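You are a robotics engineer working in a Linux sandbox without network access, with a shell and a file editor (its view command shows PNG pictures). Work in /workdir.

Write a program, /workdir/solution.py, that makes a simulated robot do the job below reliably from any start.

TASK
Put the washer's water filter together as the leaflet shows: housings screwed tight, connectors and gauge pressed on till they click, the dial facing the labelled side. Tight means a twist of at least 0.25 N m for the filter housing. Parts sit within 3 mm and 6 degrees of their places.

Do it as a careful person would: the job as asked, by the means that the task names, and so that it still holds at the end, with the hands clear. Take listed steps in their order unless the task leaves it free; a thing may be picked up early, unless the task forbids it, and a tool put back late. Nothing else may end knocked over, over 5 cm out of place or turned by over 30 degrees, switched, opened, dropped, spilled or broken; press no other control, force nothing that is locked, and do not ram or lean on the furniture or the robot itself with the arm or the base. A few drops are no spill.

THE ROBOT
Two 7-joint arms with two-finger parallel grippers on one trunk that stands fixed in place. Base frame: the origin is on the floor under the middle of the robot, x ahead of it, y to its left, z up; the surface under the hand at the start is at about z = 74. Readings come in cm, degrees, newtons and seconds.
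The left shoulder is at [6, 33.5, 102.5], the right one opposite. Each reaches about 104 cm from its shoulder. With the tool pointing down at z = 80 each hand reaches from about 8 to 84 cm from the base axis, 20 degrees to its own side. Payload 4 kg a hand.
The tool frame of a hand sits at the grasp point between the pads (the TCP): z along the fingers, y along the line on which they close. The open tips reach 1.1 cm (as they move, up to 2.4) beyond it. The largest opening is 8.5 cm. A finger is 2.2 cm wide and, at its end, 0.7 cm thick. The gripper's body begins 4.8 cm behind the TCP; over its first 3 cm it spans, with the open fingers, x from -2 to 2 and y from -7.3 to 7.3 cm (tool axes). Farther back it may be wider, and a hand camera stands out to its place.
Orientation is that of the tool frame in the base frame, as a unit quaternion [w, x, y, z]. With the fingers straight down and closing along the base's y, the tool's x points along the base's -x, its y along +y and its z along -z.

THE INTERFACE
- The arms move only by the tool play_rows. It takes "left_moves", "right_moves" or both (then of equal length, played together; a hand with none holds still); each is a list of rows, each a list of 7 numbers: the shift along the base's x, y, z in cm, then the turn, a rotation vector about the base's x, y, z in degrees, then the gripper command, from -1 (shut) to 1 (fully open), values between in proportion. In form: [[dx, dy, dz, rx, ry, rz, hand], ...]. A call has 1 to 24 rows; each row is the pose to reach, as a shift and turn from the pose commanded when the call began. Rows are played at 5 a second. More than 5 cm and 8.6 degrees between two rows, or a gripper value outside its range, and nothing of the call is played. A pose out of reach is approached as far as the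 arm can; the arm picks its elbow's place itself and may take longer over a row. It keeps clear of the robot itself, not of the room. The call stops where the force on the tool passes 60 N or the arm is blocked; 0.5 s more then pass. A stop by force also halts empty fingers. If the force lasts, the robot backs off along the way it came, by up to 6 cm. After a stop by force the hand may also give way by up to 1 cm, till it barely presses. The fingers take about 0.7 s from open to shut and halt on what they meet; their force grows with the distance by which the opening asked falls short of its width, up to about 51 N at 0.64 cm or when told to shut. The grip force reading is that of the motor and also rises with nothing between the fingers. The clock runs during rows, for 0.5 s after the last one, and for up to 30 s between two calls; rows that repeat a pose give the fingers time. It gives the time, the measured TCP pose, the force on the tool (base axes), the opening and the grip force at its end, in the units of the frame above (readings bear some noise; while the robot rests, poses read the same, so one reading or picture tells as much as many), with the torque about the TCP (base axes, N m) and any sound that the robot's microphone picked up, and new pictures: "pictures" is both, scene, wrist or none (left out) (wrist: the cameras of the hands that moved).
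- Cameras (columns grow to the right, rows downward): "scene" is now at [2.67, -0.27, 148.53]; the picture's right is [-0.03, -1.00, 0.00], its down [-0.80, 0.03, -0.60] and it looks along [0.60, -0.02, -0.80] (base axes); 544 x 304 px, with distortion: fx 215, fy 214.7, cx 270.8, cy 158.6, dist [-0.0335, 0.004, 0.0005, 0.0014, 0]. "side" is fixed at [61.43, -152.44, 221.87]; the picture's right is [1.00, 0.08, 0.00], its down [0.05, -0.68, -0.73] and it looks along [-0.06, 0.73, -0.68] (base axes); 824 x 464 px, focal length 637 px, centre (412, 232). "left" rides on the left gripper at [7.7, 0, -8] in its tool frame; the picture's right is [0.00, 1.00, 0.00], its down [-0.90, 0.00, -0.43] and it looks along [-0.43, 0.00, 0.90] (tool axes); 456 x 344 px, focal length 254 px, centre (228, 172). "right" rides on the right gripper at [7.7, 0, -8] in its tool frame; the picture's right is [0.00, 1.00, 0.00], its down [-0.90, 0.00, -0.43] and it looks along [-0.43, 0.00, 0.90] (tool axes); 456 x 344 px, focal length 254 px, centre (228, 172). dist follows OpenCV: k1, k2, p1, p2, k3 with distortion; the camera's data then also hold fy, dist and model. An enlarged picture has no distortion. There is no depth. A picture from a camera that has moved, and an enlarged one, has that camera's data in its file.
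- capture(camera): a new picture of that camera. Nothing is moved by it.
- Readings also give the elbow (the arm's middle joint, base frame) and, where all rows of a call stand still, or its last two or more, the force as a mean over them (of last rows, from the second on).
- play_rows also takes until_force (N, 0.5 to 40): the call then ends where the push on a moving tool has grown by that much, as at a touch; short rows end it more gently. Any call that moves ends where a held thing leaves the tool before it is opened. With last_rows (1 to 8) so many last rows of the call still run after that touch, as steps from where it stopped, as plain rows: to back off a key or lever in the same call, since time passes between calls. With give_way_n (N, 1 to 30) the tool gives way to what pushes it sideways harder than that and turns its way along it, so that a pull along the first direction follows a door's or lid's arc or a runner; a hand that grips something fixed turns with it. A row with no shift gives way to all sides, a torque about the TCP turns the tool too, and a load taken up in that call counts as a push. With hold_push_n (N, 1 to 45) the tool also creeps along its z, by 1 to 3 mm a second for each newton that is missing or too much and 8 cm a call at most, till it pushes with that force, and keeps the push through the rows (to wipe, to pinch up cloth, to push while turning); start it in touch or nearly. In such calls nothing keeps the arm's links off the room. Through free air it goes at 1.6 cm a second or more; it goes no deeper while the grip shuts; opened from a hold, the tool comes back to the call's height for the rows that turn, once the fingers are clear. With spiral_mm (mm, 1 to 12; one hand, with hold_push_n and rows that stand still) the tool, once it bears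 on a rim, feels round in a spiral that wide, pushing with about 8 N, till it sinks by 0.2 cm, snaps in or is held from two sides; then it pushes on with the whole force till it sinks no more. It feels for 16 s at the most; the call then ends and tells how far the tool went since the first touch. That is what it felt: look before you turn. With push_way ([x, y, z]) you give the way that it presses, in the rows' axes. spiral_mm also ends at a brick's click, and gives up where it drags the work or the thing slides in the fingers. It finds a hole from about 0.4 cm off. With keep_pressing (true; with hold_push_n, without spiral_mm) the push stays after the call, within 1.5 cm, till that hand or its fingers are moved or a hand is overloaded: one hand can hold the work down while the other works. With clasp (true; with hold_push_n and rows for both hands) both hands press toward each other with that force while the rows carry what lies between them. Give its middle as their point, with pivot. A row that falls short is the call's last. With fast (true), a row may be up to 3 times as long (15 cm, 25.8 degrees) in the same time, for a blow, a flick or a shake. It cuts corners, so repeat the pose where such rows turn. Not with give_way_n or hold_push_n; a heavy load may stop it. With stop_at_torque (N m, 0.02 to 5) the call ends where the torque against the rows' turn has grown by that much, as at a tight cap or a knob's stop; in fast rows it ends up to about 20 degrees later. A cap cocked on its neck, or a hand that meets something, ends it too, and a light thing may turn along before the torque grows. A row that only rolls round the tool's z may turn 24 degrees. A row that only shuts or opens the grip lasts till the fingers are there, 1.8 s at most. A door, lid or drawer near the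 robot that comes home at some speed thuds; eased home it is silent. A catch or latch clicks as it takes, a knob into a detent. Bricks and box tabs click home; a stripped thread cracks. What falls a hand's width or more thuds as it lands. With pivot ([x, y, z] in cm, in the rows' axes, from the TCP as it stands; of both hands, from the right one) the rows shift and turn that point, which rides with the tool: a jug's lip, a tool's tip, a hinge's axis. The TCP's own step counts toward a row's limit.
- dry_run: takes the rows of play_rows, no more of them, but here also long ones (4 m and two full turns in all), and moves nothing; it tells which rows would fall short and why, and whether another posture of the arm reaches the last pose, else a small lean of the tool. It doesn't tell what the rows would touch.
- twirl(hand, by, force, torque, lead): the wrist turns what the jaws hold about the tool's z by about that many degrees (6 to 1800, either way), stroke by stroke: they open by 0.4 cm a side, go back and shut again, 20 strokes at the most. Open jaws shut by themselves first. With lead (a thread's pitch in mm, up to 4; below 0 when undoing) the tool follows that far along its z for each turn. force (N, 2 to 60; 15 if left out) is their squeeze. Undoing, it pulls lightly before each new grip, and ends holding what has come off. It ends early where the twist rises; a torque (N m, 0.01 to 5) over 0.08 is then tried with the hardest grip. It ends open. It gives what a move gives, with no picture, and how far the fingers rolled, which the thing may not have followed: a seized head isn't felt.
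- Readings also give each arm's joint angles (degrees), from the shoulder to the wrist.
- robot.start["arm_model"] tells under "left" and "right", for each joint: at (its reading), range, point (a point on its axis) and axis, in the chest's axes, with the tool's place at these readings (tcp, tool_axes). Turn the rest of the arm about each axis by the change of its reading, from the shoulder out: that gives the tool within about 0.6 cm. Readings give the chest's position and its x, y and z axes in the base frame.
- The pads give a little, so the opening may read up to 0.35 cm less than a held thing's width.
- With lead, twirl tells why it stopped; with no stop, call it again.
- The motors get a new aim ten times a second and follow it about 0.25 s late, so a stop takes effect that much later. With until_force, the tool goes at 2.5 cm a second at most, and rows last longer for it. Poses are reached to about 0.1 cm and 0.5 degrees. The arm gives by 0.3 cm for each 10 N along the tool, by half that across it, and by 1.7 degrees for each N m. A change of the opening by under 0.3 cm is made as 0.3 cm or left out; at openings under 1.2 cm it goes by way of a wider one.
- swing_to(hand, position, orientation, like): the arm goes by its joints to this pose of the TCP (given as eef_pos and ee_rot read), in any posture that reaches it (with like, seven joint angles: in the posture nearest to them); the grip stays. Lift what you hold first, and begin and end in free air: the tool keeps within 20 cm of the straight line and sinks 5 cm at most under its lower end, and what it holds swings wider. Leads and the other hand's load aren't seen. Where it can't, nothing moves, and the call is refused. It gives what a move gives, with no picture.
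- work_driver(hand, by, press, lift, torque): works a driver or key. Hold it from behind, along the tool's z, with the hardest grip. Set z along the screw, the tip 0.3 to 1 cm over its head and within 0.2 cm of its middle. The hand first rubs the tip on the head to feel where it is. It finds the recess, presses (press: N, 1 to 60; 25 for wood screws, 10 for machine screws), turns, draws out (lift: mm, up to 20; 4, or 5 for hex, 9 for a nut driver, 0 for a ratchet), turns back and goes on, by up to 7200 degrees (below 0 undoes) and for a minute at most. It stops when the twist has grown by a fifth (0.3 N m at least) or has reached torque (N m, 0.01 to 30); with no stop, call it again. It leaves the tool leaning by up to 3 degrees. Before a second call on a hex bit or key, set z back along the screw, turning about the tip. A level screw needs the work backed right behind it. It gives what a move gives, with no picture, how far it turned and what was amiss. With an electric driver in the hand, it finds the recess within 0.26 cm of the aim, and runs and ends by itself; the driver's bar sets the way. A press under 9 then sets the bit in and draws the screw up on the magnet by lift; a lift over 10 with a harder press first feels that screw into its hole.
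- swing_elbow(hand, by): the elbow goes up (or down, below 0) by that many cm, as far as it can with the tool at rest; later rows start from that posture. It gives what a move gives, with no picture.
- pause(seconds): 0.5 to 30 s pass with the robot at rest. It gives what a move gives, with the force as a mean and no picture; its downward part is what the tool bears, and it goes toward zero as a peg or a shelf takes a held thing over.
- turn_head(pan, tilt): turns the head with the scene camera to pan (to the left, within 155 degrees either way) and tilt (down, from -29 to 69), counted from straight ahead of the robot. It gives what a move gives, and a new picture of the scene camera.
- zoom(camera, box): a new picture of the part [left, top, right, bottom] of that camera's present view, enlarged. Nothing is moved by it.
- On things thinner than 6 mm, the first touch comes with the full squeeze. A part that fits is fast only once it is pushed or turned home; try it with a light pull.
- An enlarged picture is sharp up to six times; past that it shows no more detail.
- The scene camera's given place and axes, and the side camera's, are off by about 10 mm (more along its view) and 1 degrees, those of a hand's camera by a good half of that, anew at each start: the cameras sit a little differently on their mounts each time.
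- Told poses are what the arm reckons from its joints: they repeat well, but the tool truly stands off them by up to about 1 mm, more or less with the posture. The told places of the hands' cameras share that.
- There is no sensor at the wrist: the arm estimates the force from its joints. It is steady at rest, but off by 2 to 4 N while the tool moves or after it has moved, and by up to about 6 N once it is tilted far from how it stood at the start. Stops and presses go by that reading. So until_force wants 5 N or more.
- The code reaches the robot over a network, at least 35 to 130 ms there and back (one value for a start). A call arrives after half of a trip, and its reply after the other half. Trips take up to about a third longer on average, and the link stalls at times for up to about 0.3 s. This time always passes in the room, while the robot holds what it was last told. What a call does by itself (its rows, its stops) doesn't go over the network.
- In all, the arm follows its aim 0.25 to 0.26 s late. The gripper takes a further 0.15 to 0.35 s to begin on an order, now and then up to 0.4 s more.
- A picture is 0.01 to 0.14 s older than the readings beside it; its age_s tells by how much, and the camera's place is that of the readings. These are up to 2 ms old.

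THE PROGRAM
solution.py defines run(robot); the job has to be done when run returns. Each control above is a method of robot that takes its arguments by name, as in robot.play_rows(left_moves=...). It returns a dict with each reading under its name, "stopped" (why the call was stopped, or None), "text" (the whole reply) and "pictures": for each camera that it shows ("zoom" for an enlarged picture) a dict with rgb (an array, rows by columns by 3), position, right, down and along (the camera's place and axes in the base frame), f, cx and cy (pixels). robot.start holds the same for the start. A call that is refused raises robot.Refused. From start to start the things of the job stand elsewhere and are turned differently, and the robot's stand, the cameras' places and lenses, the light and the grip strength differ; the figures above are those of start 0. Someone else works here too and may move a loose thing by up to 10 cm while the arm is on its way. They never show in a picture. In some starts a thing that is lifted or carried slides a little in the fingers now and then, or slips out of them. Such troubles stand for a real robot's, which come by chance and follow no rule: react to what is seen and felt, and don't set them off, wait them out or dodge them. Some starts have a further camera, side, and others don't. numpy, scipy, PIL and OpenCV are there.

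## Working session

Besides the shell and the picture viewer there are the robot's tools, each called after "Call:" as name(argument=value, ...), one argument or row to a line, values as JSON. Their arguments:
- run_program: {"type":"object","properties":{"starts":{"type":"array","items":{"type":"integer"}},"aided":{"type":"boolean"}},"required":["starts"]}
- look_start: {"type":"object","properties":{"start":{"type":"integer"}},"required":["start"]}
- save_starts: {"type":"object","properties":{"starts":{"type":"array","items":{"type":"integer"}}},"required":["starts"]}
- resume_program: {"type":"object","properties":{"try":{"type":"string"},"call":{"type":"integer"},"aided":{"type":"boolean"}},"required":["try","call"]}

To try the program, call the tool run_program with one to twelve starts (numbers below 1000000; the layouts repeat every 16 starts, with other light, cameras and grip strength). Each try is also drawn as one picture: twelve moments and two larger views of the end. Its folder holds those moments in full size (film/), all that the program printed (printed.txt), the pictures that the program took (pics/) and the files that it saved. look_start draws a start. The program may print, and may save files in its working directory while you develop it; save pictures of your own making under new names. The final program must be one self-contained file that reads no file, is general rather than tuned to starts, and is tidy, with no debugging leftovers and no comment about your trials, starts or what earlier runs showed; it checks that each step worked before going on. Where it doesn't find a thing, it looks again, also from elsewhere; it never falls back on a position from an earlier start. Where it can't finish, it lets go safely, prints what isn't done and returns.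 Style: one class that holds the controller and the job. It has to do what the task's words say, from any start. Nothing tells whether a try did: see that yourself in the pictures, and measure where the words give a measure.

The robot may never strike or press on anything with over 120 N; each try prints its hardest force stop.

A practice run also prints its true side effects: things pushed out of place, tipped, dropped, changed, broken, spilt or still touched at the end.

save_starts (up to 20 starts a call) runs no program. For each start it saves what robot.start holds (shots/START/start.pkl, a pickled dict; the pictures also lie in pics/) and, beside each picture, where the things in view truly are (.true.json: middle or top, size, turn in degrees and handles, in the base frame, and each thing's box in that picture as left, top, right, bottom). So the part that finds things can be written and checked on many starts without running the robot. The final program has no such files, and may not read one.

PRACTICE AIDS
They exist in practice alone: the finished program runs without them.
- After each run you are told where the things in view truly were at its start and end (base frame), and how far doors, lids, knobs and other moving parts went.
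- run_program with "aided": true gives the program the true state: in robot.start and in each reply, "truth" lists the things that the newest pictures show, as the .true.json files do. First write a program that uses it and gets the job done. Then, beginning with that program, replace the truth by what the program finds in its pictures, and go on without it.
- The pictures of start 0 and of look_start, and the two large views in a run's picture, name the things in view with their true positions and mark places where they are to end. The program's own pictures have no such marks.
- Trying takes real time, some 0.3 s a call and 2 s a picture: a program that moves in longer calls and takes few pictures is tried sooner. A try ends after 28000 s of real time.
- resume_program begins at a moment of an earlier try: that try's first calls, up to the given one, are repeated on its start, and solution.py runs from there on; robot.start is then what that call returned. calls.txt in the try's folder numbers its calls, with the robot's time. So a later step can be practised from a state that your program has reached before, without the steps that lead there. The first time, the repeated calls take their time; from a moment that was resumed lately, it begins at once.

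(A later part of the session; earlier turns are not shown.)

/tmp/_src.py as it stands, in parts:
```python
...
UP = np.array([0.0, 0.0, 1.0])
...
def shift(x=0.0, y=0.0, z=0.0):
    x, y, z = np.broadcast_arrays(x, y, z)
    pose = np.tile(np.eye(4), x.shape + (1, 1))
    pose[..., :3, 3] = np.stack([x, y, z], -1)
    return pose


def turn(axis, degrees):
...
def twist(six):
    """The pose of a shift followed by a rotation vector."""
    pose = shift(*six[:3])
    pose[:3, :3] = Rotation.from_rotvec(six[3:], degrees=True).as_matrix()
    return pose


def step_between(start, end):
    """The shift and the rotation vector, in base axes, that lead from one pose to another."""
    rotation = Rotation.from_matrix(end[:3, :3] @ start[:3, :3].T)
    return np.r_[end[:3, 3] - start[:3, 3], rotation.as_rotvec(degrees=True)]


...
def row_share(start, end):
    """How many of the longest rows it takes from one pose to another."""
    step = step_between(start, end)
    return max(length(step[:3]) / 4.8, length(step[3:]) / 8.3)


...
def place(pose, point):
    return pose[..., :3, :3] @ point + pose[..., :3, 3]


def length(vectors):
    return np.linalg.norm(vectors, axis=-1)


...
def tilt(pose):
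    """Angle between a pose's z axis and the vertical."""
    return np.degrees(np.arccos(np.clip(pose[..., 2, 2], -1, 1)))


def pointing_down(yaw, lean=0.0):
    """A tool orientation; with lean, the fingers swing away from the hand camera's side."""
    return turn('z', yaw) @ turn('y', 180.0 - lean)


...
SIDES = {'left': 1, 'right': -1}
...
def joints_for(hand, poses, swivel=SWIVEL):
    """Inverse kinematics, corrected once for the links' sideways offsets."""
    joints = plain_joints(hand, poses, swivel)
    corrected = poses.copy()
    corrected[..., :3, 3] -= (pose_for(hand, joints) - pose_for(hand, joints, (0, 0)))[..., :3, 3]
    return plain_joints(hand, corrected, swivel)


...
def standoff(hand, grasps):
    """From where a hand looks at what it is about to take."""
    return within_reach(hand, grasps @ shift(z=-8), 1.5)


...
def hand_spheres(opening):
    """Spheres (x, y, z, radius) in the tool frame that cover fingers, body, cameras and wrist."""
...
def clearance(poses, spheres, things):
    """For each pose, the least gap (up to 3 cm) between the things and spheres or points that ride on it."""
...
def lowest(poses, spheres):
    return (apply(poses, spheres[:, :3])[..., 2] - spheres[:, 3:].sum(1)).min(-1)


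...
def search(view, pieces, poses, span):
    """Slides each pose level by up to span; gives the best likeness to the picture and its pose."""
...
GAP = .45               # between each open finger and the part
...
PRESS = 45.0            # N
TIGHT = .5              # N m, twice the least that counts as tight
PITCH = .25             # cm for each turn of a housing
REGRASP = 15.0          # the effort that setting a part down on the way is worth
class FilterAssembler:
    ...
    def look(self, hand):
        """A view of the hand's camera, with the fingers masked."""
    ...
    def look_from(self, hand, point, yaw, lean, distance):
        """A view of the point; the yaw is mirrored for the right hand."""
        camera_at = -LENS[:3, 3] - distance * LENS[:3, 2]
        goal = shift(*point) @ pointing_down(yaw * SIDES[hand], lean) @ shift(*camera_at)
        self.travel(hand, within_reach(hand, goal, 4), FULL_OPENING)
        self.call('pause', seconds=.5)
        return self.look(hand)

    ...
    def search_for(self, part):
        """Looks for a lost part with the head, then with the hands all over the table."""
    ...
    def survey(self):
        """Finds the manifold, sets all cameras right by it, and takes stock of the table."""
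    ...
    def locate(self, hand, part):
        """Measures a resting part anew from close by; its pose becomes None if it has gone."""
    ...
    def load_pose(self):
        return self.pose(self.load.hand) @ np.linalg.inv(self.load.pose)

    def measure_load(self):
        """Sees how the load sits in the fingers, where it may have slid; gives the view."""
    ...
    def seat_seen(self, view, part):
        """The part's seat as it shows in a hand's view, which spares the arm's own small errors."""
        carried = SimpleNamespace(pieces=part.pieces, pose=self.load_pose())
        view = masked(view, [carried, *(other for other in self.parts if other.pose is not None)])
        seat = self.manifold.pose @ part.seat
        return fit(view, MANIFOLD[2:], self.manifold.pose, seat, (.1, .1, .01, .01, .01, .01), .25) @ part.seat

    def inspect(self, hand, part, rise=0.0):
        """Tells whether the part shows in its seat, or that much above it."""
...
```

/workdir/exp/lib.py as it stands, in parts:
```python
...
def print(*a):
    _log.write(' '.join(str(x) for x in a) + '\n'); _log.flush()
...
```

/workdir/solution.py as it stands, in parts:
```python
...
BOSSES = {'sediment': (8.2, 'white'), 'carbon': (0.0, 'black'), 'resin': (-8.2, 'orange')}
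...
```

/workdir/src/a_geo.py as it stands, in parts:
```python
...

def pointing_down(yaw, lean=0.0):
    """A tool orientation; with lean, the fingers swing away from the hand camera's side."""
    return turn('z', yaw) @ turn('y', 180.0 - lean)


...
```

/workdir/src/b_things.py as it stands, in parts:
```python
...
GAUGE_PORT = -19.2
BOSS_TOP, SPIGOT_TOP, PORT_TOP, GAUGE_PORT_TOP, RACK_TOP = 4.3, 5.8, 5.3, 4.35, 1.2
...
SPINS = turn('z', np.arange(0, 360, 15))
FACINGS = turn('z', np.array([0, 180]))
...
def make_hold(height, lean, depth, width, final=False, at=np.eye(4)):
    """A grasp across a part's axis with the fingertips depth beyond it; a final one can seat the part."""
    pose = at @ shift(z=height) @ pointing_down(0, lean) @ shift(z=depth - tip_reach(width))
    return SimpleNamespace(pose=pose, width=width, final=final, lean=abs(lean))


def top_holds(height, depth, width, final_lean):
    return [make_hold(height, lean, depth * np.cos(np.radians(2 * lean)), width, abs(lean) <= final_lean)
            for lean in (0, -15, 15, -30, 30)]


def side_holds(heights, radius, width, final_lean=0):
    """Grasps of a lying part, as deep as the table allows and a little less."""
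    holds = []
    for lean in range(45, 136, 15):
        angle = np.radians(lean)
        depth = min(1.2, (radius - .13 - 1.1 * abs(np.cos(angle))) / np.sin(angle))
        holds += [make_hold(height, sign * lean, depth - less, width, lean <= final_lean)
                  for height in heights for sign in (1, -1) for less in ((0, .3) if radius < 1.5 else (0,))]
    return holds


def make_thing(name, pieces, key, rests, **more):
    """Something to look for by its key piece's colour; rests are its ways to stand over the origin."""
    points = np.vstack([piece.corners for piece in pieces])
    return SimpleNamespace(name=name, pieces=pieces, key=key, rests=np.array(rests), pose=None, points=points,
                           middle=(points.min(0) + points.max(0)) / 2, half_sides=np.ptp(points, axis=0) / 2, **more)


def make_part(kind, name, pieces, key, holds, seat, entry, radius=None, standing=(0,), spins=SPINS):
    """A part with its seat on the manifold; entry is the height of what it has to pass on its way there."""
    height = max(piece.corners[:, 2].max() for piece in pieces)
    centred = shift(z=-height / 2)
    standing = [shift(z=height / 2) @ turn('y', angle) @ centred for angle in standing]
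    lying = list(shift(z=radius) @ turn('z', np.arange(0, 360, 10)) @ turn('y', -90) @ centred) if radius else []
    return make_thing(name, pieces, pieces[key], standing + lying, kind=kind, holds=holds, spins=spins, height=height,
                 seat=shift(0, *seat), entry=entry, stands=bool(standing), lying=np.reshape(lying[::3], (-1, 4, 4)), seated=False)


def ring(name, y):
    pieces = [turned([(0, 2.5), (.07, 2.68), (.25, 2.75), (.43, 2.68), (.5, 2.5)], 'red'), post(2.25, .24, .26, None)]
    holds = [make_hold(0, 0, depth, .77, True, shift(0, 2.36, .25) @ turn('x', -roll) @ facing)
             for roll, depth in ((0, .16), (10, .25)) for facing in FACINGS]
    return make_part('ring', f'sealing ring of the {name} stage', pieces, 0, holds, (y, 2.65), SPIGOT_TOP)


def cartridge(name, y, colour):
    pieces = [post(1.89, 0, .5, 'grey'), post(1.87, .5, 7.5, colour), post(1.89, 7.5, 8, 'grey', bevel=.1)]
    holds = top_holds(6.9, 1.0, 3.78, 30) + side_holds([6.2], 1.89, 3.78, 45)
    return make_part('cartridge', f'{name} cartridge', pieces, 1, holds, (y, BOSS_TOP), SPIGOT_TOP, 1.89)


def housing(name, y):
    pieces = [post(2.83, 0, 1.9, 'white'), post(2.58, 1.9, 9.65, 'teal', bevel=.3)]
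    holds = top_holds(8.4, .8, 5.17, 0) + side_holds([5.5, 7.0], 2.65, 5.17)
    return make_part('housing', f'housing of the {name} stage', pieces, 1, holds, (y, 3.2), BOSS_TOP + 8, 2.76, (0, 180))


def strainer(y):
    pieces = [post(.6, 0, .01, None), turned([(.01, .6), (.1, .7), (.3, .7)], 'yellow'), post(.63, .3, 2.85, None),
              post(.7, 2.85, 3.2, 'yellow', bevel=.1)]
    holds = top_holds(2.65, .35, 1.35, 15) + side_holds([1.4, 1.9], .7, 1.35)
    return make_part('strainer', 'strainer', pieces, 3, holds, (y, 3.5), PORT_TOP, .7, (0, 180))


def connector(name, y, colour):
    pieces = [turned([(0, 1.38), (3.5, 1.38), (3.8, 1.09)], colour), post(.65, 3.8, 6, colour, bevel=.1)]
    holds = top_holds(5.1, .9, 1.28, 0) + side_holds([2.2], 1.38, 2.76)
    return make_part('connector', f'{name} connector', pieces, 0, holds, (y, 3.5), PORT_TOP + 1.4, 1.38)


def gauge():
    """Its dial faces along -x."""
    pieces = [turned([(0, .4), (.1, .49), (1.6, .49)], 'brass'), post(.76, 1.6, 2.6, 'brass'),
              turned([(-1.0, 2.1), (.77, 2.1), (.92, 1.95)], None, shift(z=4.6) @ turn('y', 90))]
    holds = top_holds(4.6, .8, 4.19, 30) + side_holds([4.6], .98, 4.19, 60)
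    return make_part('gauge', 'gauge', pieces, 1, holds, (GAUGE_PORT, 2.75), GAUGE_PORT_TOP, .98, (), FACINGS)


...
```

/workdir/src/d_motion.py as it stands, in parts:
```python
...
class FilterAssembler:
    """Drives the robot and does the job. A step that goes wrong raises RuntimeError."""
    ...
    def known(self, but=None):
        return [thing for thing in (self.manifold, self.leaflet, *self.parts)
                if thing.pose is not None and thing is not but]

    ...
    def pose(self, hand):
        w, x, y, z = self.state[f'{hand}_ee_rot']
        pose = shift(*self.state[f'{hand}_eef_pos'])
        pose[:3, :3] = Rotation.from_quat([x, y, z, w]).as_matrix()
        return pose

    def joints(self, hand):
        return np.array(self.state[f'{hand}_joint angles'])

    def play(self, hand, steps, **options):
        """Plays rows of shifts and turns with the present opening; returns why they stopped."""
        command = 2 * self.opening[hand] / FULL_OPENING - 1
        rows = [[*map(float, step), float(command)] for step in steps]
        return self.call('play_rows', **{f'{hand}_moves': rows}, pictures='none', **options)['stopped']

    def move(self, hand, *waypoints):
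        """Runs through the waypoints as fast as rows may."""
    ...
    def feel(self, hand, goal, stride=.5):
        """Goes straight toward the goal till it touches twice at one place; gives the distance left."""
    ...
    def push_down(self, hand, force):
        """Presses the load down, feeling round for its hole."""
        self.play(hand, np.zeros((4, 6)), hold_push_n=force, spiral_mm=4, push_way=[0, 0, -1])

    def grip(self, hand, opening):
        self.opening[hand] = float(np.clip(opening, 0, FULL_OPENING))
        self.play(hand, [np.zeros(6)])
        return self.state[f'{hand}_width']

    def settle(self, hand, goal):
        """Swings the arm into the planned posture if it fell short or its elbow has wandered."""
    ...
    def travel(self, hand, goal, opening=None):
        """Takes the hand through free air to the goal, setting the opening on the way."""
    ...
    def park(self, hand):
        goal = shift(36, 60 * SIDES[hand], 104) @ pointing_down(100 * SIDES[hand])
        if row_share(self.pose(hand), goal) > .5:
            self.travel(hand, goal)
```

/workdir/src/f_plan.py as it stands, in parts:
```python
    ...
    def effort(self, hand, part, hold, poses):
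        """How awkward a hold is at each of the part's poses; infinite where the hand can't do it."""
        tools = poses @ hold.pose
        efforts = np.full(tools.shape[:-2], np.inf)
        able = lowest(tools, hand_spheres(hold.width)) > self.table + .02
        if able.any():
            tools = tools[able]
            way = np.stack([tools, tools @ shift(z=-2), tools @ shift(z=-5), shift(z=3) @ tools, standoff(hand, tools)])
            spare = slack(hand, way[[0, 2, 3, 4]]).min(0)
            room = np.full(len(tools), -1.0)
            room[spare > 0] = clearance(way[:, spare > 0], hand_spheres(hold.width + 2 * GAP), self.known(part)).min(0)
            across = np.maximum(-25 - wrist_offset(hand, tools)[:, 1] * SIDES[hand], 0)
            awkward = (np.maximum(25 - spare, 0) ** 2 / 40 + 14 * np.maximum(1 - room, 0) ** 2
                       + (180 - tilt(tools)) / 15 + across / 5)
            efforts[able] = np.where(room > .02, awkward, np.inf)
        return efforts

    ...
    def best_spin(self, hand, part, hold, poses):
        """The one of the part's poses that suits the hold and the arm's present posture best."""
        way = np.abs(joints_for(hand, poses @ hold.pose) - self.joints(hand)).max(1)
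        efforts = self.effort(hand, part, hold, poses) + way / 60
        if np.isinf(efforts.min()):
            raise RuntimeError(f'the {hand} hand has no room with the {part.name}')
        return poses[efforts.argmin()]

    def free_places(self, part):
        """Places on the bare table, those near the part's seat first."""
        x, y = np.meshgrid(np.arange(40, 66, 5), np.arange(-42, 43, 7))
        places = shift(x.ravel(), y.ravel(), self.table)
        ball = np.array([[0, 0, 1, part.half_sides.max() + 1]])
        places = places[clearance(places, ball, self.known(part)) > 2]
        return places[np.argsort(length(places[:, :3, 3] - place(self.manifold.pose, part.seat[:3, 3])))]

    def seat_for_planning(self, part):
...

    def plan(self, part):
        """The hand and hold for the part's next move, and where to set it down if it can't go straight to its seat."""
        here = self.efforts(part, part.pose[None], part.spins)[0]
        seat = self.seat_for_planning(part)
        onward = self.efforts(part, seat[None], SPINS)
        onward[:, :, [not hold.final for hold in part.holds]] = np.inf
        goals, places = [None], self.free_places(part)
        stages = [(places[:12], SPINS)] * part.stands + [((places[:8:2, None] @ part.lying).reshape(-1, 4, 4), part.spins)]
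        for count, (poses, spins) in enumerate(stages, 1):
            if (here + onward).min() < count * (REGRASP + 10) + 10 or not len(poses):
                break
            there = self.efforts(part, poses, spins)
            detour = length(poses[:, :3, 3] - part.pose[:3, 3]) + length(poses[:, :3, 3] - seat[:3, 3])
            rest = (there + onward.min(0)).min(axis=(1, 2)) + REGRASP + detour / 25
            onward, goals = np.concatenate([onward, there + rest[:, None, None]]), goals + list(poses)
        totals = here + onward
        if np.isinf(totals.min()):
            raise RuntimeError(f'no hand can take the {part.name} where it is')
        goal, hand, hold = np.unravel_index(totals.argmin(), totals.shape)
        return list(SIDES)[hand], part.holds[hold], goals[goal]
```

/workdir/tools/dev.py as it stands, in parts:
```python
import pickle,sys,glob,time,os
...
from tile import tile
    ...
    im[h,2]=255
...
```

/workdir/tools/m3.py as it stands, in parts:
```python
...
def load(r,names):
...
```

```bash
cd /workdir; python - <<'E'
s=open('src/b_things.py').read()
old=s[s.index("def side_holds("):s.index("def make_thing(")]
new='''def side_holds(heights, radius, width, final_lean=0, at=np.eye(4)):
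    """Grasps of a lying part, as deep as the table allows and less so."""
    holds = []
    for lean in range(45, 136, 15):
        angle = np.radians(lean)
        depth = min(1.2, (radius - .13 - 1.1 * abs(np.cos(angle))) / np.sin(angle))
        holds += [make_hold(height, sign * lean, depth - less, width, lean <= final_lean, at)
                  for height in heights for sign in (1, -1) for less in (0, min(radius / 3, .5))]
    return holds


def end_holds(height, depths):
    """Grasps of a lying part from end to end."""
    return [make_hold(0, 0, depth, height, at=shift(z=height / 2) @ turn('x', 90) @ facing)
            for depth in depths for facing in FACINGS]


'''
s=s.replace(old,new)
s=s.replace("side_holds([1.4, 1.9], .7, 1.35)","side_holds([1.6], .7, 1.35) + end_holds(3.2, (0, .4))")
s=s.replace("side_holds([2.2], 1.38, 2.76)","side_holds([2.2], 1.38, 2.76) + end_holds(6.0, (.6, .9))")
s=s.replace("side_holds([5.5, 7.0], 2.65, 5.17)","side_holds([5.8], 2.65, 5.17)")
s=s.replace('''    holds = top_holds(4.6, .8, 4.19, 30) + side_holds([4.6], .98, 4.19, 60)
''','''    holds = top_holds(4.6, .8, 4.19, 30) + [hold for angle in (0, -40, 40) for hold in side_holds(
        [0], .98, 4.19, 0 if angle else 60, shift(z=4.6) @ turn('x', angle))]
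''')
open('src/b_things.py','w').write(s)
s=open('src/f_plan.py').read()
s=s.replace("able = lowest(tools, hand_spheres(hold.width)) > self.table + .02","spheres = hand_spheres(hold.width + 2 * GAP)\n        able = np.minimum(lowest(tools, spheres), lowest(tools, hand_spheres(hold.width))) > self.table + .02")
s=s.replace("clearance(way[:, spare > 0], hand_spheres(hold.width + 2 * GAP), self.known(part))","clearance(way[:, spare > 0], spheres, self.known(part))")
s=s.replace("count * (REGRASP + 10) + 10","count * (REGRASP + 8) + 4")
open('src/f_plan.py','w').write(s)
E
cat > src/g_job.py <<'E'

    # ---------------------------------------------------------------------------- handling

    def take(self, hand, part, hold, grasp):
        """Goes down to the grasp from its standoff and shuts the fingers on the part."""
        self.move(hand, grasp @ shift(z=-5.5))
        if self.feel(hand, grasp) > .4:
            raise RuntimeError(f'the {hand} hand met something on its way to the {part.name}')
        if abs(self.grip(hand, 0) - hold.width) > .4:
            raise RuntimeError(f'the {hand} hand missed the {part.name}')
        in_part = hold.pose @ np.linalg.inv(grasp) @ self.pose(hand)
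        self.load, part.pose = SimpleNamespace(hand=hand, part=part, pose=in_part, width=hold.width), None

    def pick(self, hand, part, hold):
        """Takes the part after a close look at it; gives False if it was not where it had been."""
        grasp = self.best_spin(hand, part, hold, part.pose @ part.spins) @ hold.pose
        self.travel(hand, standoff(hand, grasp), hold.width + 2 * GAP)
        before = place(part.pose, part.middle)
        self.locate(hand, part)
        if (part.pose is None or length(place(part.pose, part.middle) - before) > 1.5
                or np.isinf(self.effort(hand, part, hold, part.pose @ part.spins).min())):
            return False
        grasp = self.best_spin(hand, part, hold, part.pose @ part.spins) @ hold.pose
        if row_share(self.pose(hand), standoff(hand, grasp)) > 1.5:
            self.travel(hand, standoff(hand, grasp))
        self.take(hand, part, hold, grasp)
        self.move(hand, shift(z=2.5) @ self.pose(hand))
        return True

    def let_go(self, hand):
        """Opens the fingers and draws the hand back along them."""
        width = self.state[f'{hand}_width']
        narrow = self.load is not None and self.load.part.kind == 'ring'
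        if self.load:
            self.load.part.pose, self.load = self.load_pose(), None
        self.grip(hand, width + (.55 if narrow else 2 * GAP))
        back = self.pose(hand)
        self.move(hand, back @ shift(z=-4), standoff(hand, back))

    def put_down(self, poses):
        """Sets the load on the table in the handiest of the poses."""
        hand, part = self.load.hand, self.load.part
        goal = self.best_spin(hand, part, self.load, poses)
        self.travel(hand, shift(z=2.5) @ goal @ self.load.pose)
        self.measure_load()
        self.move(hand, shift(z=1) @ goal @ self.load.pose)
        self.feel(hand, shift(z=-.15) @ goal @ self.load.pose, .25)
        self.let_go(hand)

    def put_in(self):
        """Lowers the load into its seat till it rests there; gives the seat as seen."""
        hand, part = self.load.hand, self.load.part
        planned = self.seat_for_planning(part)
        spin = np.linalg.inv(planned) @ self.best_spin(hand, part, self.load, planned @ SPINS)
        above, rest = (shift(z=height - part.seat[2, 3]) for height in (part.entry + 1, part.rest))
        self.travel(hand, shift(z=.5) @ above @ self.manifold.pose @ part.seat @ spin @ self.load.pose)
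        for _ in range(3):
            seat = self.seat_seen(self.measure_load(), part)
            tool = seat @ spin @ self.load.pose
            self.move(hand, above @ tool)
            if part.kind == 'ring':
                self.feel(hand, rest @ tool)
                return seat
            if part.kind == 'housing':
                self.feel(hand, shift(z=1) @ rest @ tool)
            if self.feel(hand, shift(z=-.15) @ rest @ tool, .25) > .4:
                self.push_down(hand, 10)
                self.feel(hand, shift(z=-.15) @ rest @ tool, .25)
            if self.pose(hand)[2, 3] - (rest @ tool)[2, 3] < .7:
                return seat
            self.move(hand, shift(z=.5) @ above @ tool)
        raise RuntimeError(f'the {part.name} does not go in')

    def screw_on(self, hand, part, seat):
        """Screws the held housing down, stroke by stroke, till it takes the twist."""
        side, width, turned_by = SIDES[hand], self.load.width, 0.0
        level = part.rest + part.holds[0].pose[2, 3] - part.seat[2, 3]
        self.load, part.pose = None, seat
        for _ in range(9):
            self.grip(hand, width + 2 * GAP)
            self.roll(hand, self.joints(hand)[6] * side + 155)
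            tool = self.pose(hand)
            yaw = np.degrees(np.arctan2(-tool[0, 1], tool[1, 1]))
            goal = shift(*seat[:3, 3] + UP * (level - min(turned_by / 360, 3) * PITCH)) @ pointing_down(yaw)
            self.move(hand, goal)
            self.settle(hand, goal)
            self.grip(hand, 0)
            for _ in range(3):
                stroke = 160 - self.joints(hand)[6] * side
                fast = min(stroke, 1040 - turned_by)
                angle, stride = (fast, 23.5) if fast > 20 else (min(stroke, 120), 5)
                if stroke < 20:
                    break
                rolled, stopped = self.roll(hand, -angle, stride, PITCH, stop_at_torque=TIGHT)
                turned_by += rolled
                if stopped and turned_by > 700 and self.takes_twist(hand):
                    return
        raise RuntimeError(f'the {part.name} does not get tight')

    def takes_twist(self, hand):
        """Tells whether the held housing stands up to a slow twist."""
        self.roll(hand, 3, 3)
        return self.roll(hand, -24, 1.5, stop_at_torque=TIGHT)[1] is not None

    def roll(self, hand, angle, stride=23.5, pitch=0.0, **options):
        """Turns the downward tool about its axis, anticlockwise from above; gives how far it got and why it stopped."""
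        start = self.pose(hand)
        steps = np.linspace(0, angle, 2 + int(min(abs(angle) / stride, 23)))[1:, None]
        stopped = self.play(hand, steps * np.r_[UP * pitch / 360, -start[:3, 2]], **options)
        short = step_between(self.pose(hand), turn('z', angle) @ start)[5]
        return abs(angle) - (short * np.sign(angle) + 10) % 360 + 10, stopped

    def press_on(self, hand, part):
        """Presses the held connector till it clicks."""
        for _ in range(3):
            if not self.clicked:
                self.push_down(hand, PRESS)
        if not self.clicked:
            raise RuntimeError(f'the {part.name} does not click')

    def turn_and_press(self, gauge):
        """Turns the gauge in its port till the dial faces the labelled side, and presses it till it clicks."""
        hand = 'right'
        seat = self.manifold.pose @ gauge.seat
        for _ in range(4):
            self.look_from(hand, place(seat, (0, 0, 4.6)), 0, 20, 20)
            if not self.inspect(hand, gauge):
                raise RuntimeError('the gauge is not in its port')
            yaw = self.dial_heading(hand, gauge)
            if self.clicked and abs(yaw) < 4:
                return
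            hold = make_hold(5.3, 0, 1.2, 1.98, at=turn('z', 90))
            ends = np.stack([seat @ turn('z', yaw), seat])[:, None] @ FACINGS
            start, end = ends[:, self.effort(hand, gauge, hold, ends).sum(0).argmin()] @ hold.pose
            self.travel(hand, standoff(hand, start), hold.width + 2 * GAP)
            self.take(hand, gauge, hold, start)
            roll = (joints_for(hand, end)[6] - self.joints(hand)[6]) * -SIDES[hand]
            self.roll(hand, roll, 12)
            self.move(hand, end)
            if not self.clicked:
                self.play(hand, np.zeros((8, 6)), hold_push_n=PRESS)
            self.let_go(hand)
        raise RuntimeError('the gauge is not on as it should be')

    def dial_heading(self, hand, gauge):
        view = self.look(hand)
        return step_between(self.manifold.pose, gauge.pose)[5]

    def fit_part(self, part):
        """One move of a part toward its seat, and what fastens it there."""
        if part.pose is None:
            self.search_for(part)
        hand, hold, goal = self.plan(part)
        if not self.pick(hand, part, hold):
            return
        if goal is not None:
            self.put_down(goal @ (SPINS if tilt(goal) < 45 else part.spins))
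            return
        self.clicked = False
        seat = self.put_in()
        if part.kind == 'housing':
            self.screw_on(hand, part, seat)
        elif part.kind == 'connector':
            self.press_on(hand, part)
        self.let_go(hand)
        if part.kind == 'gauge':
            self.turn_and_press(part)
        elif not self.inspect(hand, part):
            raise RuntimeError(f'the {part.name} does not sit right')
        part.pose, part.seated = self.manifold.pose @ part.seat, True

    def free_hands(self):
        """Sets down what is held and draws back a hand that is low over the table."""
        if self.load:
            part = self.load.part
            self.move(self.load.hand, shift(z=2.5) @ self.pose(self.load.hand))
            rests = [np.eye(4)] * part.stands + list(part.lying)
            self.put_down((self.free_places(part)[:6, None, None] @ np.array(rests)[:, None] @ part.spins).reshape(-1, 4, 4))
        for hand in SIDES:
            if self.pose(hand)[2, 3] < self.table + 16:
                self.let_go(hand)

    def run(self):
        try:
            self.survey()
            for part in self.parts:
                for _ in range(12):
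                    try:
                        self.fit_part(part)
                    except RuntimeError as trouble:
                        print(f'Looking again, as {trouble}.')
                        self.free_hands()
                        part.pose = None
                    if part.seated:
                        break
                else:
                    break
        except RuntimeError as trouble:
            print(f'Stopped, as {trouble}.')
        for hand in SIDES:
            self.park(hand)
        missing = [part.name for part in self.parts if not part.seated]
        print(f'Not fitted: {", ".join(missing)}.' if missing else 'The filter is put together.')


def run(robot):
    FilterAssembler(robot).run()
E
python - <<'E'
s=open('/workdir/src/b_things.py').read()
s=s.replace("def make_part(kind, name, pieces, key, holds, seat, entry, radius=None,","def make_part(kind, name, pieces, key, holds, y, levels, radius=None,")
s=s.replace('''    """A part with its seat on the manifold; entry is the height of what it has to pass on its way there."""''','''    """A part with its seat at y; its foot has the given levels as it enters, first rests and is home."""''')
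s=s.replace("seat=shift(0, *seat), entry=entry,","entry=levels[0], rest=levels[1], seat=shift(0, y, levels[2]),")
s=s.replace("(y, 2.65), SPIGOT_TOP)","y, (SPIGOT_TOP, BOSS_TOP, 2.65))")
s=s.replace("(y, BOSS_TOP), SPIGOT_TOP, 1.89","y, (SPIGOT_TOP, BOSS_TOP, BOSS_TOP), 1.89")
s=s.replace("(y, 3.2), BOSS_TOP + 8, 2.76","y, (BOSS_TOP + 8, 3.95, 3.2), 2.76")
s=s.replace("(y, 3.5), PORT_TOP, .7","y, (PORT_TOP, 3.5, 3.5), .7")
s=s.replace("(y, 3.5), PORT_TOP + 1.4, 1.38","y, (PORT_TOP + 1.4, PORT_TOP - .3, 3.5), 1.38")
s=s.replace("(GAUGE_PORT, 2.75), GAUGE_PORT_TOP, .98","GAUGE_PORT, (GAUGE_PORT_TOP, 2.85, 2.75), .98")
open('/workdir/src/b_things.py','w').write(s)
E
(python /tmp/p.py 0 2 > /tmp/p0.txt 2>&1 &  python /tmp/p.py 1 2 > /tmp/p1.txt 2>&1; wait); cat /tmp/p0.txt /tmp/p1.txt; grep -h "heard" runs/01[34]_start0/*.txt | cut -c1-600 | head -5
```

```text
runs/017_start16 [56. -3.]
  outlet connector   [ 34. -26.] | r lean90 2+0 lie[ 55. -32.] | r lean45 3+3 up[ 55. -35.] | r lean0 0+0 seat 4.7s
  gauge              [41. -5.] | r lean45 16+3 seat 1.0s
runs/017_start18 [61. -8.]
  strainer           [ 68. -16.] FAIL no hand can take the strainer where it is 3.2s
  inlet connector    [ 60. -36.] | r lean0 0+2 lie[42.  6.] | l lean45 3+3 up[45.  7.] | l lean0 0+0 seat 5.7s
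  outlet connector   [ 80. -18.] | r lean90 1+0 lie[ 62. -39.] | r lean45 3+3 up[ 60. -42.] | r lean0 0+0 seat 4.9s
runs/017_start20 [61.  2.]
  strainer           [ 76. -10.] | r lean75 3+5 lie[51. 15.] | l lean60 2+4 up[50. 14.] | l lean0 0+2 seat 5.1s
  outlet connector   [ 91. -32.] | r lean0 3+0 lie[ 60. -25.] | r lean45 3+3 up[ 60. -28.] | r lean0 0+0 seat 5.4s
  gauge              [ 75. -16.] | r lean105 1+1 lie[ 60. -25.] | r lean45 3+3 seat 4.1s
runs/017_start24 [61.  2.]
  inlet connector    [ 82. -31.] | r lean0 1+3 lie[42. 12.] | l lean60 2+4 up[60. 28.] | l lean0 0+0 seat 4.9s
runs/017_start26 [61.  2.]
  inlet connector    [ 79. -29.] | r lean105 1+3 lie[44. 11.] | l lean45 3+3 up[45. 14.] | l lean0 0+0 seat 5.0s
  outlet connector   [ 86. -35.] | r lean105 3+1 lie[ 60. -25.] | r lean45 3+3 up[ 60. -28.] | r lean0 0+0 seat 5.4s
  gauge              [ 83. -21.] | r lean105 1+1 lie[ 62. -31.] | r lean60 2+4 seat 4.1s
runs/017_start29 [61.  2.]
  gauge              [ 65. -24.] | r lean90 0+0 lie[ 60. -25.] | r lean45 3+3 seat 4.1s
runs/016_start6 [56.  2.]
  inlet connector    [ 77. -35.] | r lean105 1+5 lie[38. 18.] | l lean45 3+3 up[50. 28.] | l lean0 0+0 seat 5.0s
runs/017_start17 [56.  7.]
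runs/017_start19 [56.  2.]
  inlet connector    [ 71. -16.] | r lean75 4+5 lie[42. 24.] | l lean60 3+4 up[60. 28.] | l lean0 0+0 seat 5.2s
  outlet connector   [ 53. -27.] | r lean90 0+0 lie[ 55. -25.] | r lean45 3+3 up[ 55. -28.] | r lean0 0+0 seat 5.5s
  gauge              [75.  6.] | r lean120 3+2 lie[ 53. -25.] | r lean60 2+4 seat 4.3s
runs/017_start23 [56.  7.]
  f the carbon stage [74. 32.] | l lean90 0+0 lie[65. 30.] | l lean45 3+3 up[65. 35.] | l lean0 0+0 seat 5.7s
runs/017_start25 [61. -8.]
  strainer           [ 86. -50.] | r lean30 2+2 up[50.  7.] | l lean0 0+3 seat 2.3s
  outlet connector   [ 56. -49.] | r lean60 17+4 up[ 60. -42.] | r lean0 0+0 seat 1.8s
  gauge              [ 45. -17.] | r lean90 0+0 lie[ 48. -32.] | r lean60 2+4 seat 3.7s
runs/017_start28 [56. -3.]
  f the carbon stage [76. 30.] | l lean105 1+1 lie[38. 17.] | l lean45 3+3 up[40. -7.] | r lean0 0+1 seat 6.5s
  outlet connector   [ 43. -23.] | l lean60 11+8 up[ 40. -21.] | r lean0 1+0 seat 2.1s
  gauge              [ 67. -42.] | r lean60 11+4 seat 1.0s
runs/017_start31 [61. -8.]
  strainer           [ 54. -11.] | r lean60 4+5 up[45. 21.] | l lean0 0+3 seat 2.3s
spiral t=228.9 p=[ 56.09 -17.52  83.75] z=[-0.02 -0.01 -1.  ] yaw=-89.6 F=[-3.0, 0.0, 0.8] T=[-0.12, -0.17, 0.01] w=1.22 gf=50.9 the right tool went since the first touch: [0.07, 0.08, -1.62] heard: snap stopped in row 4 (right hand): it sank and bears again, or is held from two sides; the commanded pose is now the measured one
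heard: snap
```

```bash
cd /workdir; python - <<'E'
s=open('src/g_job.py').read()
old=s[s.index("        short = step_between(self.pose(hand), turn('z', angle) @ start)[5]"):s.index("    def press_on(")]
s=s.replace(old,'''        return ((heading(self.pose(hand)) - heading(start)) * np.sign(angle) + 10) % 360 - 10, stopped

''')
s=s.replace('''            tool = self.pose(hand)
            yaw = np.degrees(np.arctan2(-tool[0, 1], tool[1, 1]))
''','''            yaw = heading(self.pose(hand))
''')
old=s[s.index("    def fit_part(self"):s.index("        if not self.pick(hand, part, hold):")]
s=s.replace(old,'''    def advance(self, part, only_aside):
        """One move of a part toward its seat, and what fastens it there."""
        if part.pose is None:
            self.search_for(part)
        hand, hold, goal = self.plan(part, only_aside)
''')
old=s[s.index("    def run(self):"):s.index("        except RuntimeError as trouble:\n            print(f'Stopped")]
s=s.replace(old,'''    def hemmed_in(self, part):
        """Tells whether a late part lies where the housings will leave no room for a hand."""
        if part.pose is None or part.kind in ('ring', 'cartridge', 'housing'):
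            return False
        x, y, _ = place(np.linalg.inv(self.manifold.pose) @ part.pose, part.middle)
        return min(np.hypot(x, y - boss) for boss, _ in BOSSES.values()) < 8.5

    def work_on(self, part, only_aside=False):
        """Fits a part, or only moves it out of a tight spot, starting afresh after each mishap."""
        for _ in range(12):
            if part.seated or only_aside and part.pose is not None and not self.hemmed_in(part):
                return
            try:
                self.advance(part, only_aside)
            except RuntimeError as trouble:
                print(f'Looking again, as {trouble}.')
                self.free_hands()
                part.pose = None
        if not part.seated and not only_aside:
            raise RuntimeError(f'the {part.name} could not be fitted')

    def run(self):
        try:
            self.survey()
            for part in filter(self.hemmed_in, self.parts):
                self.work_on(part, only_aside=True)
            for part in self.parts:
                self.work_on(part)
''')
open('src/g_job.py','w').write(s)
s=open('src/f_plan.py').read()
s=s.replace("def plan(self, part):","def plan(self, part, only_aside=False):")
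s=s.replace("            if (here + onward).min() < count","            if (here + onward)[int(only_aside):].min(initial=np.inf) < count")
s=s.replace("        totals = here + onward\n","        totals = here + onward\n        if only_aside:\n            totals[0] = np.inf\n")
open('src/f_plan.py','w').write(s)
s=open('src/a_geo.py').read()
s=s.replace('''def pointing_down(''','''def heading(pose):
    """The turn about the vertical of an upright or downward pose."""
    return np.degrees(np.arctan2(-pose[..., 0, 1], pose[..., 1, 1]))


def pointing_down(''')
open('src/a_geo.py','w').write(s)
E
cat > src/x_dev.py <<'E'


# ---- development harness (logging only)
import pickle, time, traceback
np.set_printoptions(precision=2, suppress=True, linewidth=200)
_log = open('log.txt', 'w')
def log(*a):
    _log.write(' '.join(str(x) for x in a) + '\n'); _log.flush()
_print = print
def print(*a):
    log('PRINT', *a); _print(*a)

class Dev(FilterAssembler):
    recs = []; ncall = 0; truth = None; pic = None; tag = ''
    def t(self): return f"[{self.ncall} t={self.state['time_s']:.0f}]"
    def call(self, control, **k):
        t = self.state['time_s']; self.ncall += 1
        try: r = super().call(control, **k)
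        except RuntimeError as e:
            log(self.t(), '   CALLFAIL', control, e, self.state.get('stopped')); raise
        if r.get('truth'): self.truth = r['truth']
        if control == 'capture': self.pic = r['pictures'][k['camera']]
        if control == 'swing_to': log(self.t(), '   SWING', round(r['time_s'] - t, 1))
        extra = [l for l in r['text'].split('\n') if any(w in l for w in ('reach', 'heard', 'went since', 'short'))]
        if r.get('stopped') or extra:
            h = 'left' if 'left_moves' in k else 'right'
            log(self.t(), '   STOP', (r.get('stopped') or '')[:110], extra, 'z', r[h + '_eef_pos'][2], 'F', r[h + '_force'], 'T', r[h + '_wrist_torque'], {a: b for a, b in k.items() if 'moves' not in a and a != 'pictures'})
        return r
    def miss(self, part, pose):
        if pose is None: return 'NONE'
        c = place(pose, part.middle); word = {'ring': 'ring', 'housing': 'housing'}.get(part.kind, part.name)
        ts = [t for t in self.truth or [] if word in t['name']]
        txt = f'at {c} tilt {tilt(pose):.0f}'
        if ts:
            t = min(ts, key=lambda t: length(c - t['centre'])); txt += f" err {c - t['centre']} true tilt {t.get('tilt')}"
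        return txt
    def look(self, hand):
        v = super().look(hand)
        self.recs.append(dict(tag=self.tag, call=self.ncall, hand=hand, pic=self.pic, tool=self.pose(hand), width=self.state[hand + '_width'], err=self.mount_error[hand],
                              poses=[t.pose for t in (self.manifold, self.leaflet, *self.parts)], truth=self.truth,
                              load=self.load and (self.parts.index(self.load.part) if False else [p is self.load.part for p in self.parts].index(True), self.load.pose)))
        return v
    def calibrate_hand(self, hand):
        self.tag = 'cal'; M = super().calibrate_hand(hand); log(self.t(), 'cal', hand, step_between(np.eye(4), M), step_between(np.eye(4), self.mount_error[hand])); return M
    def take_stock(self, *v):
        super().take_stock(*v); log(self.t(), 'stock: leaflet', None if self.leaflet.pose is None else self.leaflet.pose[:3, 3], 'missing', [p.name for p in self.parts if p.pose is None])
    def plan(self, part, *a):
        t0 = time.time(); hand, hold, goal = super().plan(part, *a)
        log(self.t(), 'PLAN', part.name, self.miss(part, part.pose)[:40], hand, 'lean', hold.lean, 'w', hold.width, 'seat' if goal is None else f'{goal[:3, 3]} tilt {tilt(goal):.0f}', f'{time.time() - t0:.1f}s'); return hand, hold, goal
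    def locate(self, hand, part):
        self.tag = 'locate ' + part.name; super().locate(hand, part); log(self.t(), ' locate', self.miss(part, part.pose))
    def take(self, hand, part, hold, grasp):
        try: super().take(hand, part, hold, grasp)
        finally: log(self.t(), ' take w', self.state[hand + '_width'], 'gf', self.state[hand + '_gripper_force'], 'off', step_between(grasp, self.pose(hand)), 'F', self.state[hand + '_force'])
    def measure_load(self):
        self.tag = 'load ' + self.load.part.name; before = self.load_pose(); v = super().measure_load(); now = self.load_pose(); p = self.load.part
        log(self.t(), ' load change', step_between(before, now), self.miss(p, now), 'like', round(search(v, p.pieces, [now], 0)[0], 2), 'w', self.state[self.load.hand + '_width']); return v
    def seat_seen(self, view, part):
        s = super().seat_seen(view, part); log(self.t(), ' seat', s[:3, 3], (s - self.manifold.pose @ part.seat)[:2, 3]); return s
    def feel(self, hand, goal, *a):
        left = super().feel(hand, goal, *a)
        if left > .25: log(self.t(), ' feel left', round(left, 2))
        return left
    def inspect(self, hand, part, *a):
        self.tag = 'inspect ' + part.name; ok = super().inspect(hand, part, *a)
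        log(self.t(), ' inspect', ok, (part.pose - self.manifold.pose @ part.seat)[:3, 3], self.miss(part, part.pose)); return ok
    def roll(self, hand, angle, *a, **k):
        r = super().roll(hand, angle, *a, **k)
        log(self.t(), f' roll {angle:.0f} got {r[0]:.0f}', 'J7', self.joints(hand)[6], 'T', self.state[hand + '_wrist_torque'], 'F', self.state[hand + '_force']); return r
def run(robot):
    d = Dev(robot)
    try: d.run()
    except Exception: log(traceback.format_exc()); _print('CRASH')
    log(d.t(), 'end')
    pickle.dump(d.recs, open('recs.pkl', 'wb'))
E
mv src/x_data.py exp/x_data.py; cat > build.sh <<'E'
#!/bin/sh
# build.sh [dev]
cd /workdir; cat src/[a-w]_*.py > solution.py
if [ "$1" = dev ]; then cat src/x_dev.py >> solution.py; fi
python -m pyflakes solution.py 2>/dev/null; python -c "import ast;ast.parse(open('solution.py').read())"; wc -l solution.py
E
chmod +x build.sh; ./build.sh dev
```

```text
1373 solution.py
```

Call:
run_program(
  starts=[0,1,3,5],
  aided=true,
)

```text
start 0: the program ran to its end; ended at 141 s after 139 calls; force stops 0; side effects: none; picture: runs/018_start0/film.png
truly, at the start (base frame, cm): sealing ring middle [67.5, 10.7, 75.4], turned -90.0 degrees; sediment cartridge middle [72.0, -33.7, 78.0], turned 159.0 degrees; sealing ring middle [67.5, 2.0, 75.4], turned -90.0 degrees; carbon cartridge middle [78.9, -28.6, 78.0], turned -29.0 degrees; sealing ring middle [67.5, -6.7, 75.4], turned -90.0 degrees; resin cartridge middle [62.5, -31.5, 78.0], turned -56.0 degrees; mesh strainer middle [49.5, -31.3, 75.6], turned 34.0 degrees; filter housing middle [40.3, 6.8, 76.8], turned 65.0 degrees; filter housing middle [58.2, 25.2, 76.8], turned -79.0 degrees; filter housing middle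 [73.2, 33.5, 76.8], turned 87.0 degrees; inlet connector middle [77.0, -41.1, 75.4], turned 151.0 degrees; outlet connector middle [34.4, -26.0, 75.4], turned -124.0 degrees; pressure gauge middle [41.5, -5.4, 75.0], turned 3.0 degrees; leaflet middle [86.5, -1.4, 87.3], turned -79.0 degrees
truly, at the end (base frame, cm): sealing ring middle [56.0, 5.3, 76.9], turned -119.0 degrees; sediment cartridge middle [72.0, -33.7, 78.0], turned 159.0 degrees; sealing ring middle [67.5, 2.0, 75.4], turned -90.0 degrees; carbon cartridge middle [78.9, -28.6, 78.0], turned -29.0 degrees; sealing ring middle [67.5, -6.7, 75.4], turned -90.0 degrees; resin cartridge middle [62.5, -31.5, 78.0], turned -56.0 degrees; mesh strainer middle [49.5, -31.3, 75.6], turned 34.0 degrees; filter housing middle [40.3, 6.8, 76.8], turned 65.0 degrees; filter housing middle [58.2, 25.2, 76.8], turned -79.0 degrees; filter housing middle [73.2, 33.5, 76.8], turned 87.0 degrees; inlet connector middle [77.0, -41.1, 75.4], turned 151.0 degrees; outlet connector middle [34.4, -26.0, 75.4], turned -124.0 degrees; pressure gauge middle [41.5, -5.4, 75.0], turned 3.0 degrees
Looking again, as the sealing ring of the sediment stage does not sit right.
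Looking again, as no hand can take the sealing ring of the sediment stage where it is.
Looking again, as no hand can take the sealing ring of the sediment stage where it is.
Looking again, as no hand can take the sealing ring of the sediment stage where it is.
Looking again, as no hand can take the sealing ring of the sediment stage where it is.
Looking again, as no hand can take the sealing ring of the sediment stage where it is.
Looking again, as no hand can take the sealing ring of the sediment stage where it is.
Looking again, as no hand can take the sealing ring of the sediment stage where it is.
Looking again, as no hand can take the sealing ring of the sediment stage where it is.
Looking again, as no hand can take the sealing ring of the sediment stage where it is.
Looking again, as no hand can take the sealing ring of the sediment stage where it is.
Looking again, as no hand can take the sealing ring of the sediment stage where it is.
Stopped, as the sealing ring of the sediment stage could not be fitted.
Not fitted: sealing ring of the sediment stage, sealing ring of the carbon stage, sealing ring of the resin stage, sediment cartridge, carbon cartridge, resin cartridge, housing of the sediment stage, housing of the carbon stage, housing of the resin stage, strainer, inlet connector, outlet connector, gauge.

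start 1: the program ran to its end; ended at 145 s after 150 calls; force stops 0; side effects: none; picture: runs/018_start1/film.png
truly, at the start (base frame, cm): sealing ring middle [67.5, 20.7, 75.4], turned -90.0 degrees; sediment cartridge middle [42.6, -33.0, 78.0], turned 127.0 degrees; sealing ring middle [67.5, 12.0, 75.4], turned -90.0 degrees; carbon cartridge middle [53.5, -21.5, 78.0], turned 104.0 degrees; sealing ring middle [67.5, 3.3, 75.4], turned -90.0 degrees; resin cartridge middle [66.1, -22.1, 78.0], turned -103.0 degrees; mesh strainer middle [61.5, -38.1, 75.6], turned -144.0 degrees; filter housing middle [40.5, 23.7, 76.8], turned 35.0 degrees; filter housing middle [47.5, 40.7, 76.8], turned 19.0 degrees; filter housing middle [69.5, 47.7, 76.8], turned -111.0 degrees; inlet connector middle [82.2, -13.3, 75.4], turned 175.0 degrees; outlet connector middle [53.2, -30.6, 75.4], turned -85.0 degrees; pressure gauge middle [35.8, -16.1, 75.0], turned -163.0 degrees
truly, at the end (base frame, cm): sealing ring middle [56.1, 15.2, 76.9], turned -125.0 degrees; sediment cartridge middle [42.6, -33.0, 78.0], turned 127.0 degrees; sealing ring middle [56.0, 7.0, 76.9], turned -105.0 degrees; carbon cartridge middle [53.5, -21.5, 78.0], turned 104.0 degrees; sealing ring middle [67.5, 3.3, 75.4], turned -90.0 degrees; resin cartridge middle [66.1, -22.1, 78.0], turned -103.0 degrees; mesh strainer middle [61.5, -38.1, 75.6], turned -144.0 degrees; filter housing middle [40.5, 23.7, 76.8], turned 35.0 degrees; filter housing middle [47.5, 40.7, 76.8], turned 19.0 degrees; filter housing middle [69.5, 47.7, 76.8], turned -111.0 degrees; inlet connector middle [82.2, -13.3, 75.4], turned 175.0 degrees; outlet connector middle [53.2, -30.6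, 75.4], turned -85.0 degrees; pressure gauge middle [35.8, -16.1, 75.0], turned -163.0 degrees
Looking again, as the sealing ring of the carbon stage does not sit right.
Looking again, as no hand can take the sealing ring of the carbon stage where it is.
Looking again, as no hand can take the sealing ring of the carbon stage where it is.
Looking again, as no hand can take the sealing ring of the carbon stage where it is.
Looking again, as no hand can take the sealing ring of the carbon stage where it is.
Looking again, as no hand can take the sealing ring of the carbon stage where it is.
Looking again, as no hand can take the sealing ring of the carbon stage where it is.
Looking again, as no hand can take the sealing ring of the carbon stage where it is.
Looking again, as no hand can take the sealing ring of the carbon stage where it is.
Looking again, as no hand can take the sealing ring of the carbon stage where it is.
Looking again, as no hand can take the sealing ring of the carbon stage where it is.
Looking again, as no hand can take the sealing ring of the carbon stage where it is.
Stopped, as the sealing ring of the carbon stage could not be fitted.
Not fitted: sealing ring of the carbon stage, sealing ring of the resin stage, sediment cartridge, carbon cartridge, resin cartridge, housing of the sediment stage, housing of the carbon stage, housing of the resin stage, strainer, inlet connector, outlet connector, gauge.

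start 3: the program ran to its end; ended at 128 s after 139 calls; force stops 0; side effects: none; picture: runs/018_start3/film.png
truly, at the start (base frame, cm): sealing ring middle [67.5, 15.7, 75.4], turned -90.0 degrees; sediment cartridge middle [69.5, -37.9, 78.0], turned -32.0 degrees; sealing ring middle [67.5, 7.0, 75.4], turned -90.0 degrees; carbon cartridge middle [39.3, -21.3, 78.0], turned 112.0 degrees; sealing ring middle [67.5, -1.7, 75.4], turned -90.0 degrees; resin cartridge middle [48.3, 4.0, 78.0], turned 31.0 degrees; mesh strainer middle [42.1, -2.0, 75.6], turned -156.0 degrees; filter housing middle [70.2, 29.2, 76.8], turned -87.0 degrees; filter housing middle [46.0, 40.9, 76.8], turned -123.0 degrees; filter housing middle [40.6, 20.7, 76.8], turned 24.0 degrees; inlet connector middle [71.1, -15.8, 75.4], turned -2.0 degrees; outlet connector middle [52.7, -26.6, 75.4], turned -154.0 degrees; pressure gauge middle [75.1, 6.4, 75.0], turned 171.0 degrees
truly, at the end (base frame, cm): sealing ring middle [56.1, 10.2, 76.9], turned -105.0 degrees; sediment cartridge middle [69.5, -37.9, 78.0], turned -32.0 degrees; sealing ring middle [67.5, 7.0, 75.4], turned -90.0 degrees; carbon cartridge middle [39.3, -21.3, 78.0], turned 112.0 degrees; sealing ring middle [67.5, -1.7, 75.4], turned -90.0 degrees; resin cartridge middle [48.3, 4.0, 78.0], turned 31.0 degrees; mesh strainer middle [42.1, -2.0, 75.6], turned -156.0 degrees; filter housing middle [70.2, 29.2, 76.8], turned -87.0 degrees; filter housing middle [46.0, 40.9, 76.8], turned -123.0 degrees; filter housing middle [40.6, 20.7, 76.8], turned 24.0 degrees; inlet connector middle [71.1, -15.8, 75.4], turned -2.0 degrees; outlet connector middle [52.7, -26.6, 75.4], turned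 -154.0 degrees; pressure gauge middle [75.1, 6.4, 75.0], turned 171.0 degrees
Looking again, as the sealing ring of the sediment stage does not sit right.
Looking again, as no hand can take the sealing ring of the sediment stage where it is.
Looking again, as no hand can take the sealing ring of the sediment stage where it is.
Looking again, as no hand can take the sealing ring of the sediment stage where it is.
Looking again, as no hand can take the sealing ring of the sediment stage where it is.
Looking again, as no hand can take the sealing ring of the sediment stage where it is.
Looking again, as no hand can take the sealing ring of the sediment stage where it is.
Looking again, as no hand can take the sealing ring of the sediment stage where it is.
Looking again, as no hand can take the sealing ring of the sediment stage where it is.
Looking again, as no hand can take the sealing ring of the sediment stage where it is.
Looking again, as no hand can take the sealing ring of the sediment stage where it is.
Looking again, as no hand can take the sealing ring of the sediment stage where it is.
Stopped, as the sealing ring of the sediment stage could not be fitted.
Not fitted: sealing ring of the sediment stage, sealing ring of the carbon stage, sealing ring of the resin stage, sediment cartridge, carbon cartridge, resin cartridge, housing of the sediment stage, housing of the carbon stage, housing of the resin stage, strainer, inlet connector, outlet connector, gauge.

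start 5: the program ran to its end; ended at 122 s after 137 calls; force stops 0; side effects: none; picture: runs/018_start5/film.png
truly, at the start (base frame, cm): sealing ring middle [67.5, 20.7, 75.4], turned -90.0 degrees; sediment cartridge middle [42.6, -11.7, 78.0], turned -28.0 degrees; sealing ring middle [67.5, 12.0, 75.4], turned -90.0 degrees; carbon cartridge middle [62.1, -29.6, 78.0], turned -25.0 degrees; sealing ring middle [67.5, 3.3, 75.4], turned -90.0 degrees; resin cartridge middle [59.3, -21.5, 78.0], turned 100.0 degrees; mesh strainer middle [47.3, -6.1, 75.6], turned -65.0 degrees; filter housing middle [39.2, 24.8, 76.8], turned -10.0 degrees; filter housing middle [57.7, 51.5, 76.8], turned 87.0 degrees; filter housing middle [61.6, 38.0, 76.8], turned 106.0 degrees; inlet connector middle [82.5, -18.3, 75.4], turned -145.0 degrees; outlet connector middle [41.7, 3.6, 75.4], turned -90.0 degrees; pressure gauge middle [77.7, -0.2, 75.0], turned -1.0 degrees
truly, at the end (base frame, cm): sealing ring middle [56.0, 15.3, 76.9], turned -105.0 degrees; sediment cartridge middle [42.6, -11.7, 78.0], turned -28.0 degrees; sealing ring middle [67.5, 12.0, 75.4], turned -90.0 degrees; carbon cartridge middle [62.1, -29.6, 78.0], turned -25.0 degrees; sealing ring middle [67.5, 3.3, 75.4], turned -90.0 degrees; resin cartridge middle [59.3, -21.5, 78.0], turned 100.0 degrees; mesh strainer middle [47.3, -6.1, 75.6], turned -65.0 degrees; filter housing middle [39.2, 24.8, 76.8], turned -10.0 degrees; filter housing middle [57.7, 51.5, 76.8], turned 87.0 degrees; filter housing middle [61.6, 38.0, 76.8], turned 106.0 degrees; inlet connector middle [82.5, -18.3, 75.4], turned -145.0 degrees; outlet connector middle [41.7, 3.6, 75.4], turned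 -90.0 degrees; pressure gauge middle [77.7, -0.2, 75.0], turned -1.0 degrees
Looking again, as the sealing ring of the sediment stage does not sit right.
Looking again, as no hand can take the sealing ring of the sediment stage where it is.
Looking again, as no hand can take the sealing ring of the sediment stage where it is.
Looking again, as no hand can take the sealing ring of the sediment stage where it is.
Looking again, as no hand can take the sealing ring of the sediment stage where it is.
Looking again, as no hand can take the sealing ring of the sediment stage where it is.
Looking again, as no hand can take the sealing ring of the sediment stage where it is.
Looking again, as no hand can take the sealing ring of the sediment stage where it is.
Looking again, as no hand can take the sealing ring of the sediment stage where it is.
Looking again, as no hand can take the sealing ring of the sediment stage where it is.
Looking again, as no hand can take the sealing ring of the sediment stage where it is.
Looking again, as no hand can take the sealing ring of the sediment stage where it is.
Stopped, as the sealing ring of the sediment stage could not be fitted.
Not fitted: sealing ring of the sediment stage, sealing ring of the carbon stage, sealing ring of the resin stage, sediment cartridge, carbon cartridge, resin cartridge, housing of the sediment stage, housing of the carbon stage, housing of the resin stage, strainer, inlet connector, outlet connector, gauge.
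```

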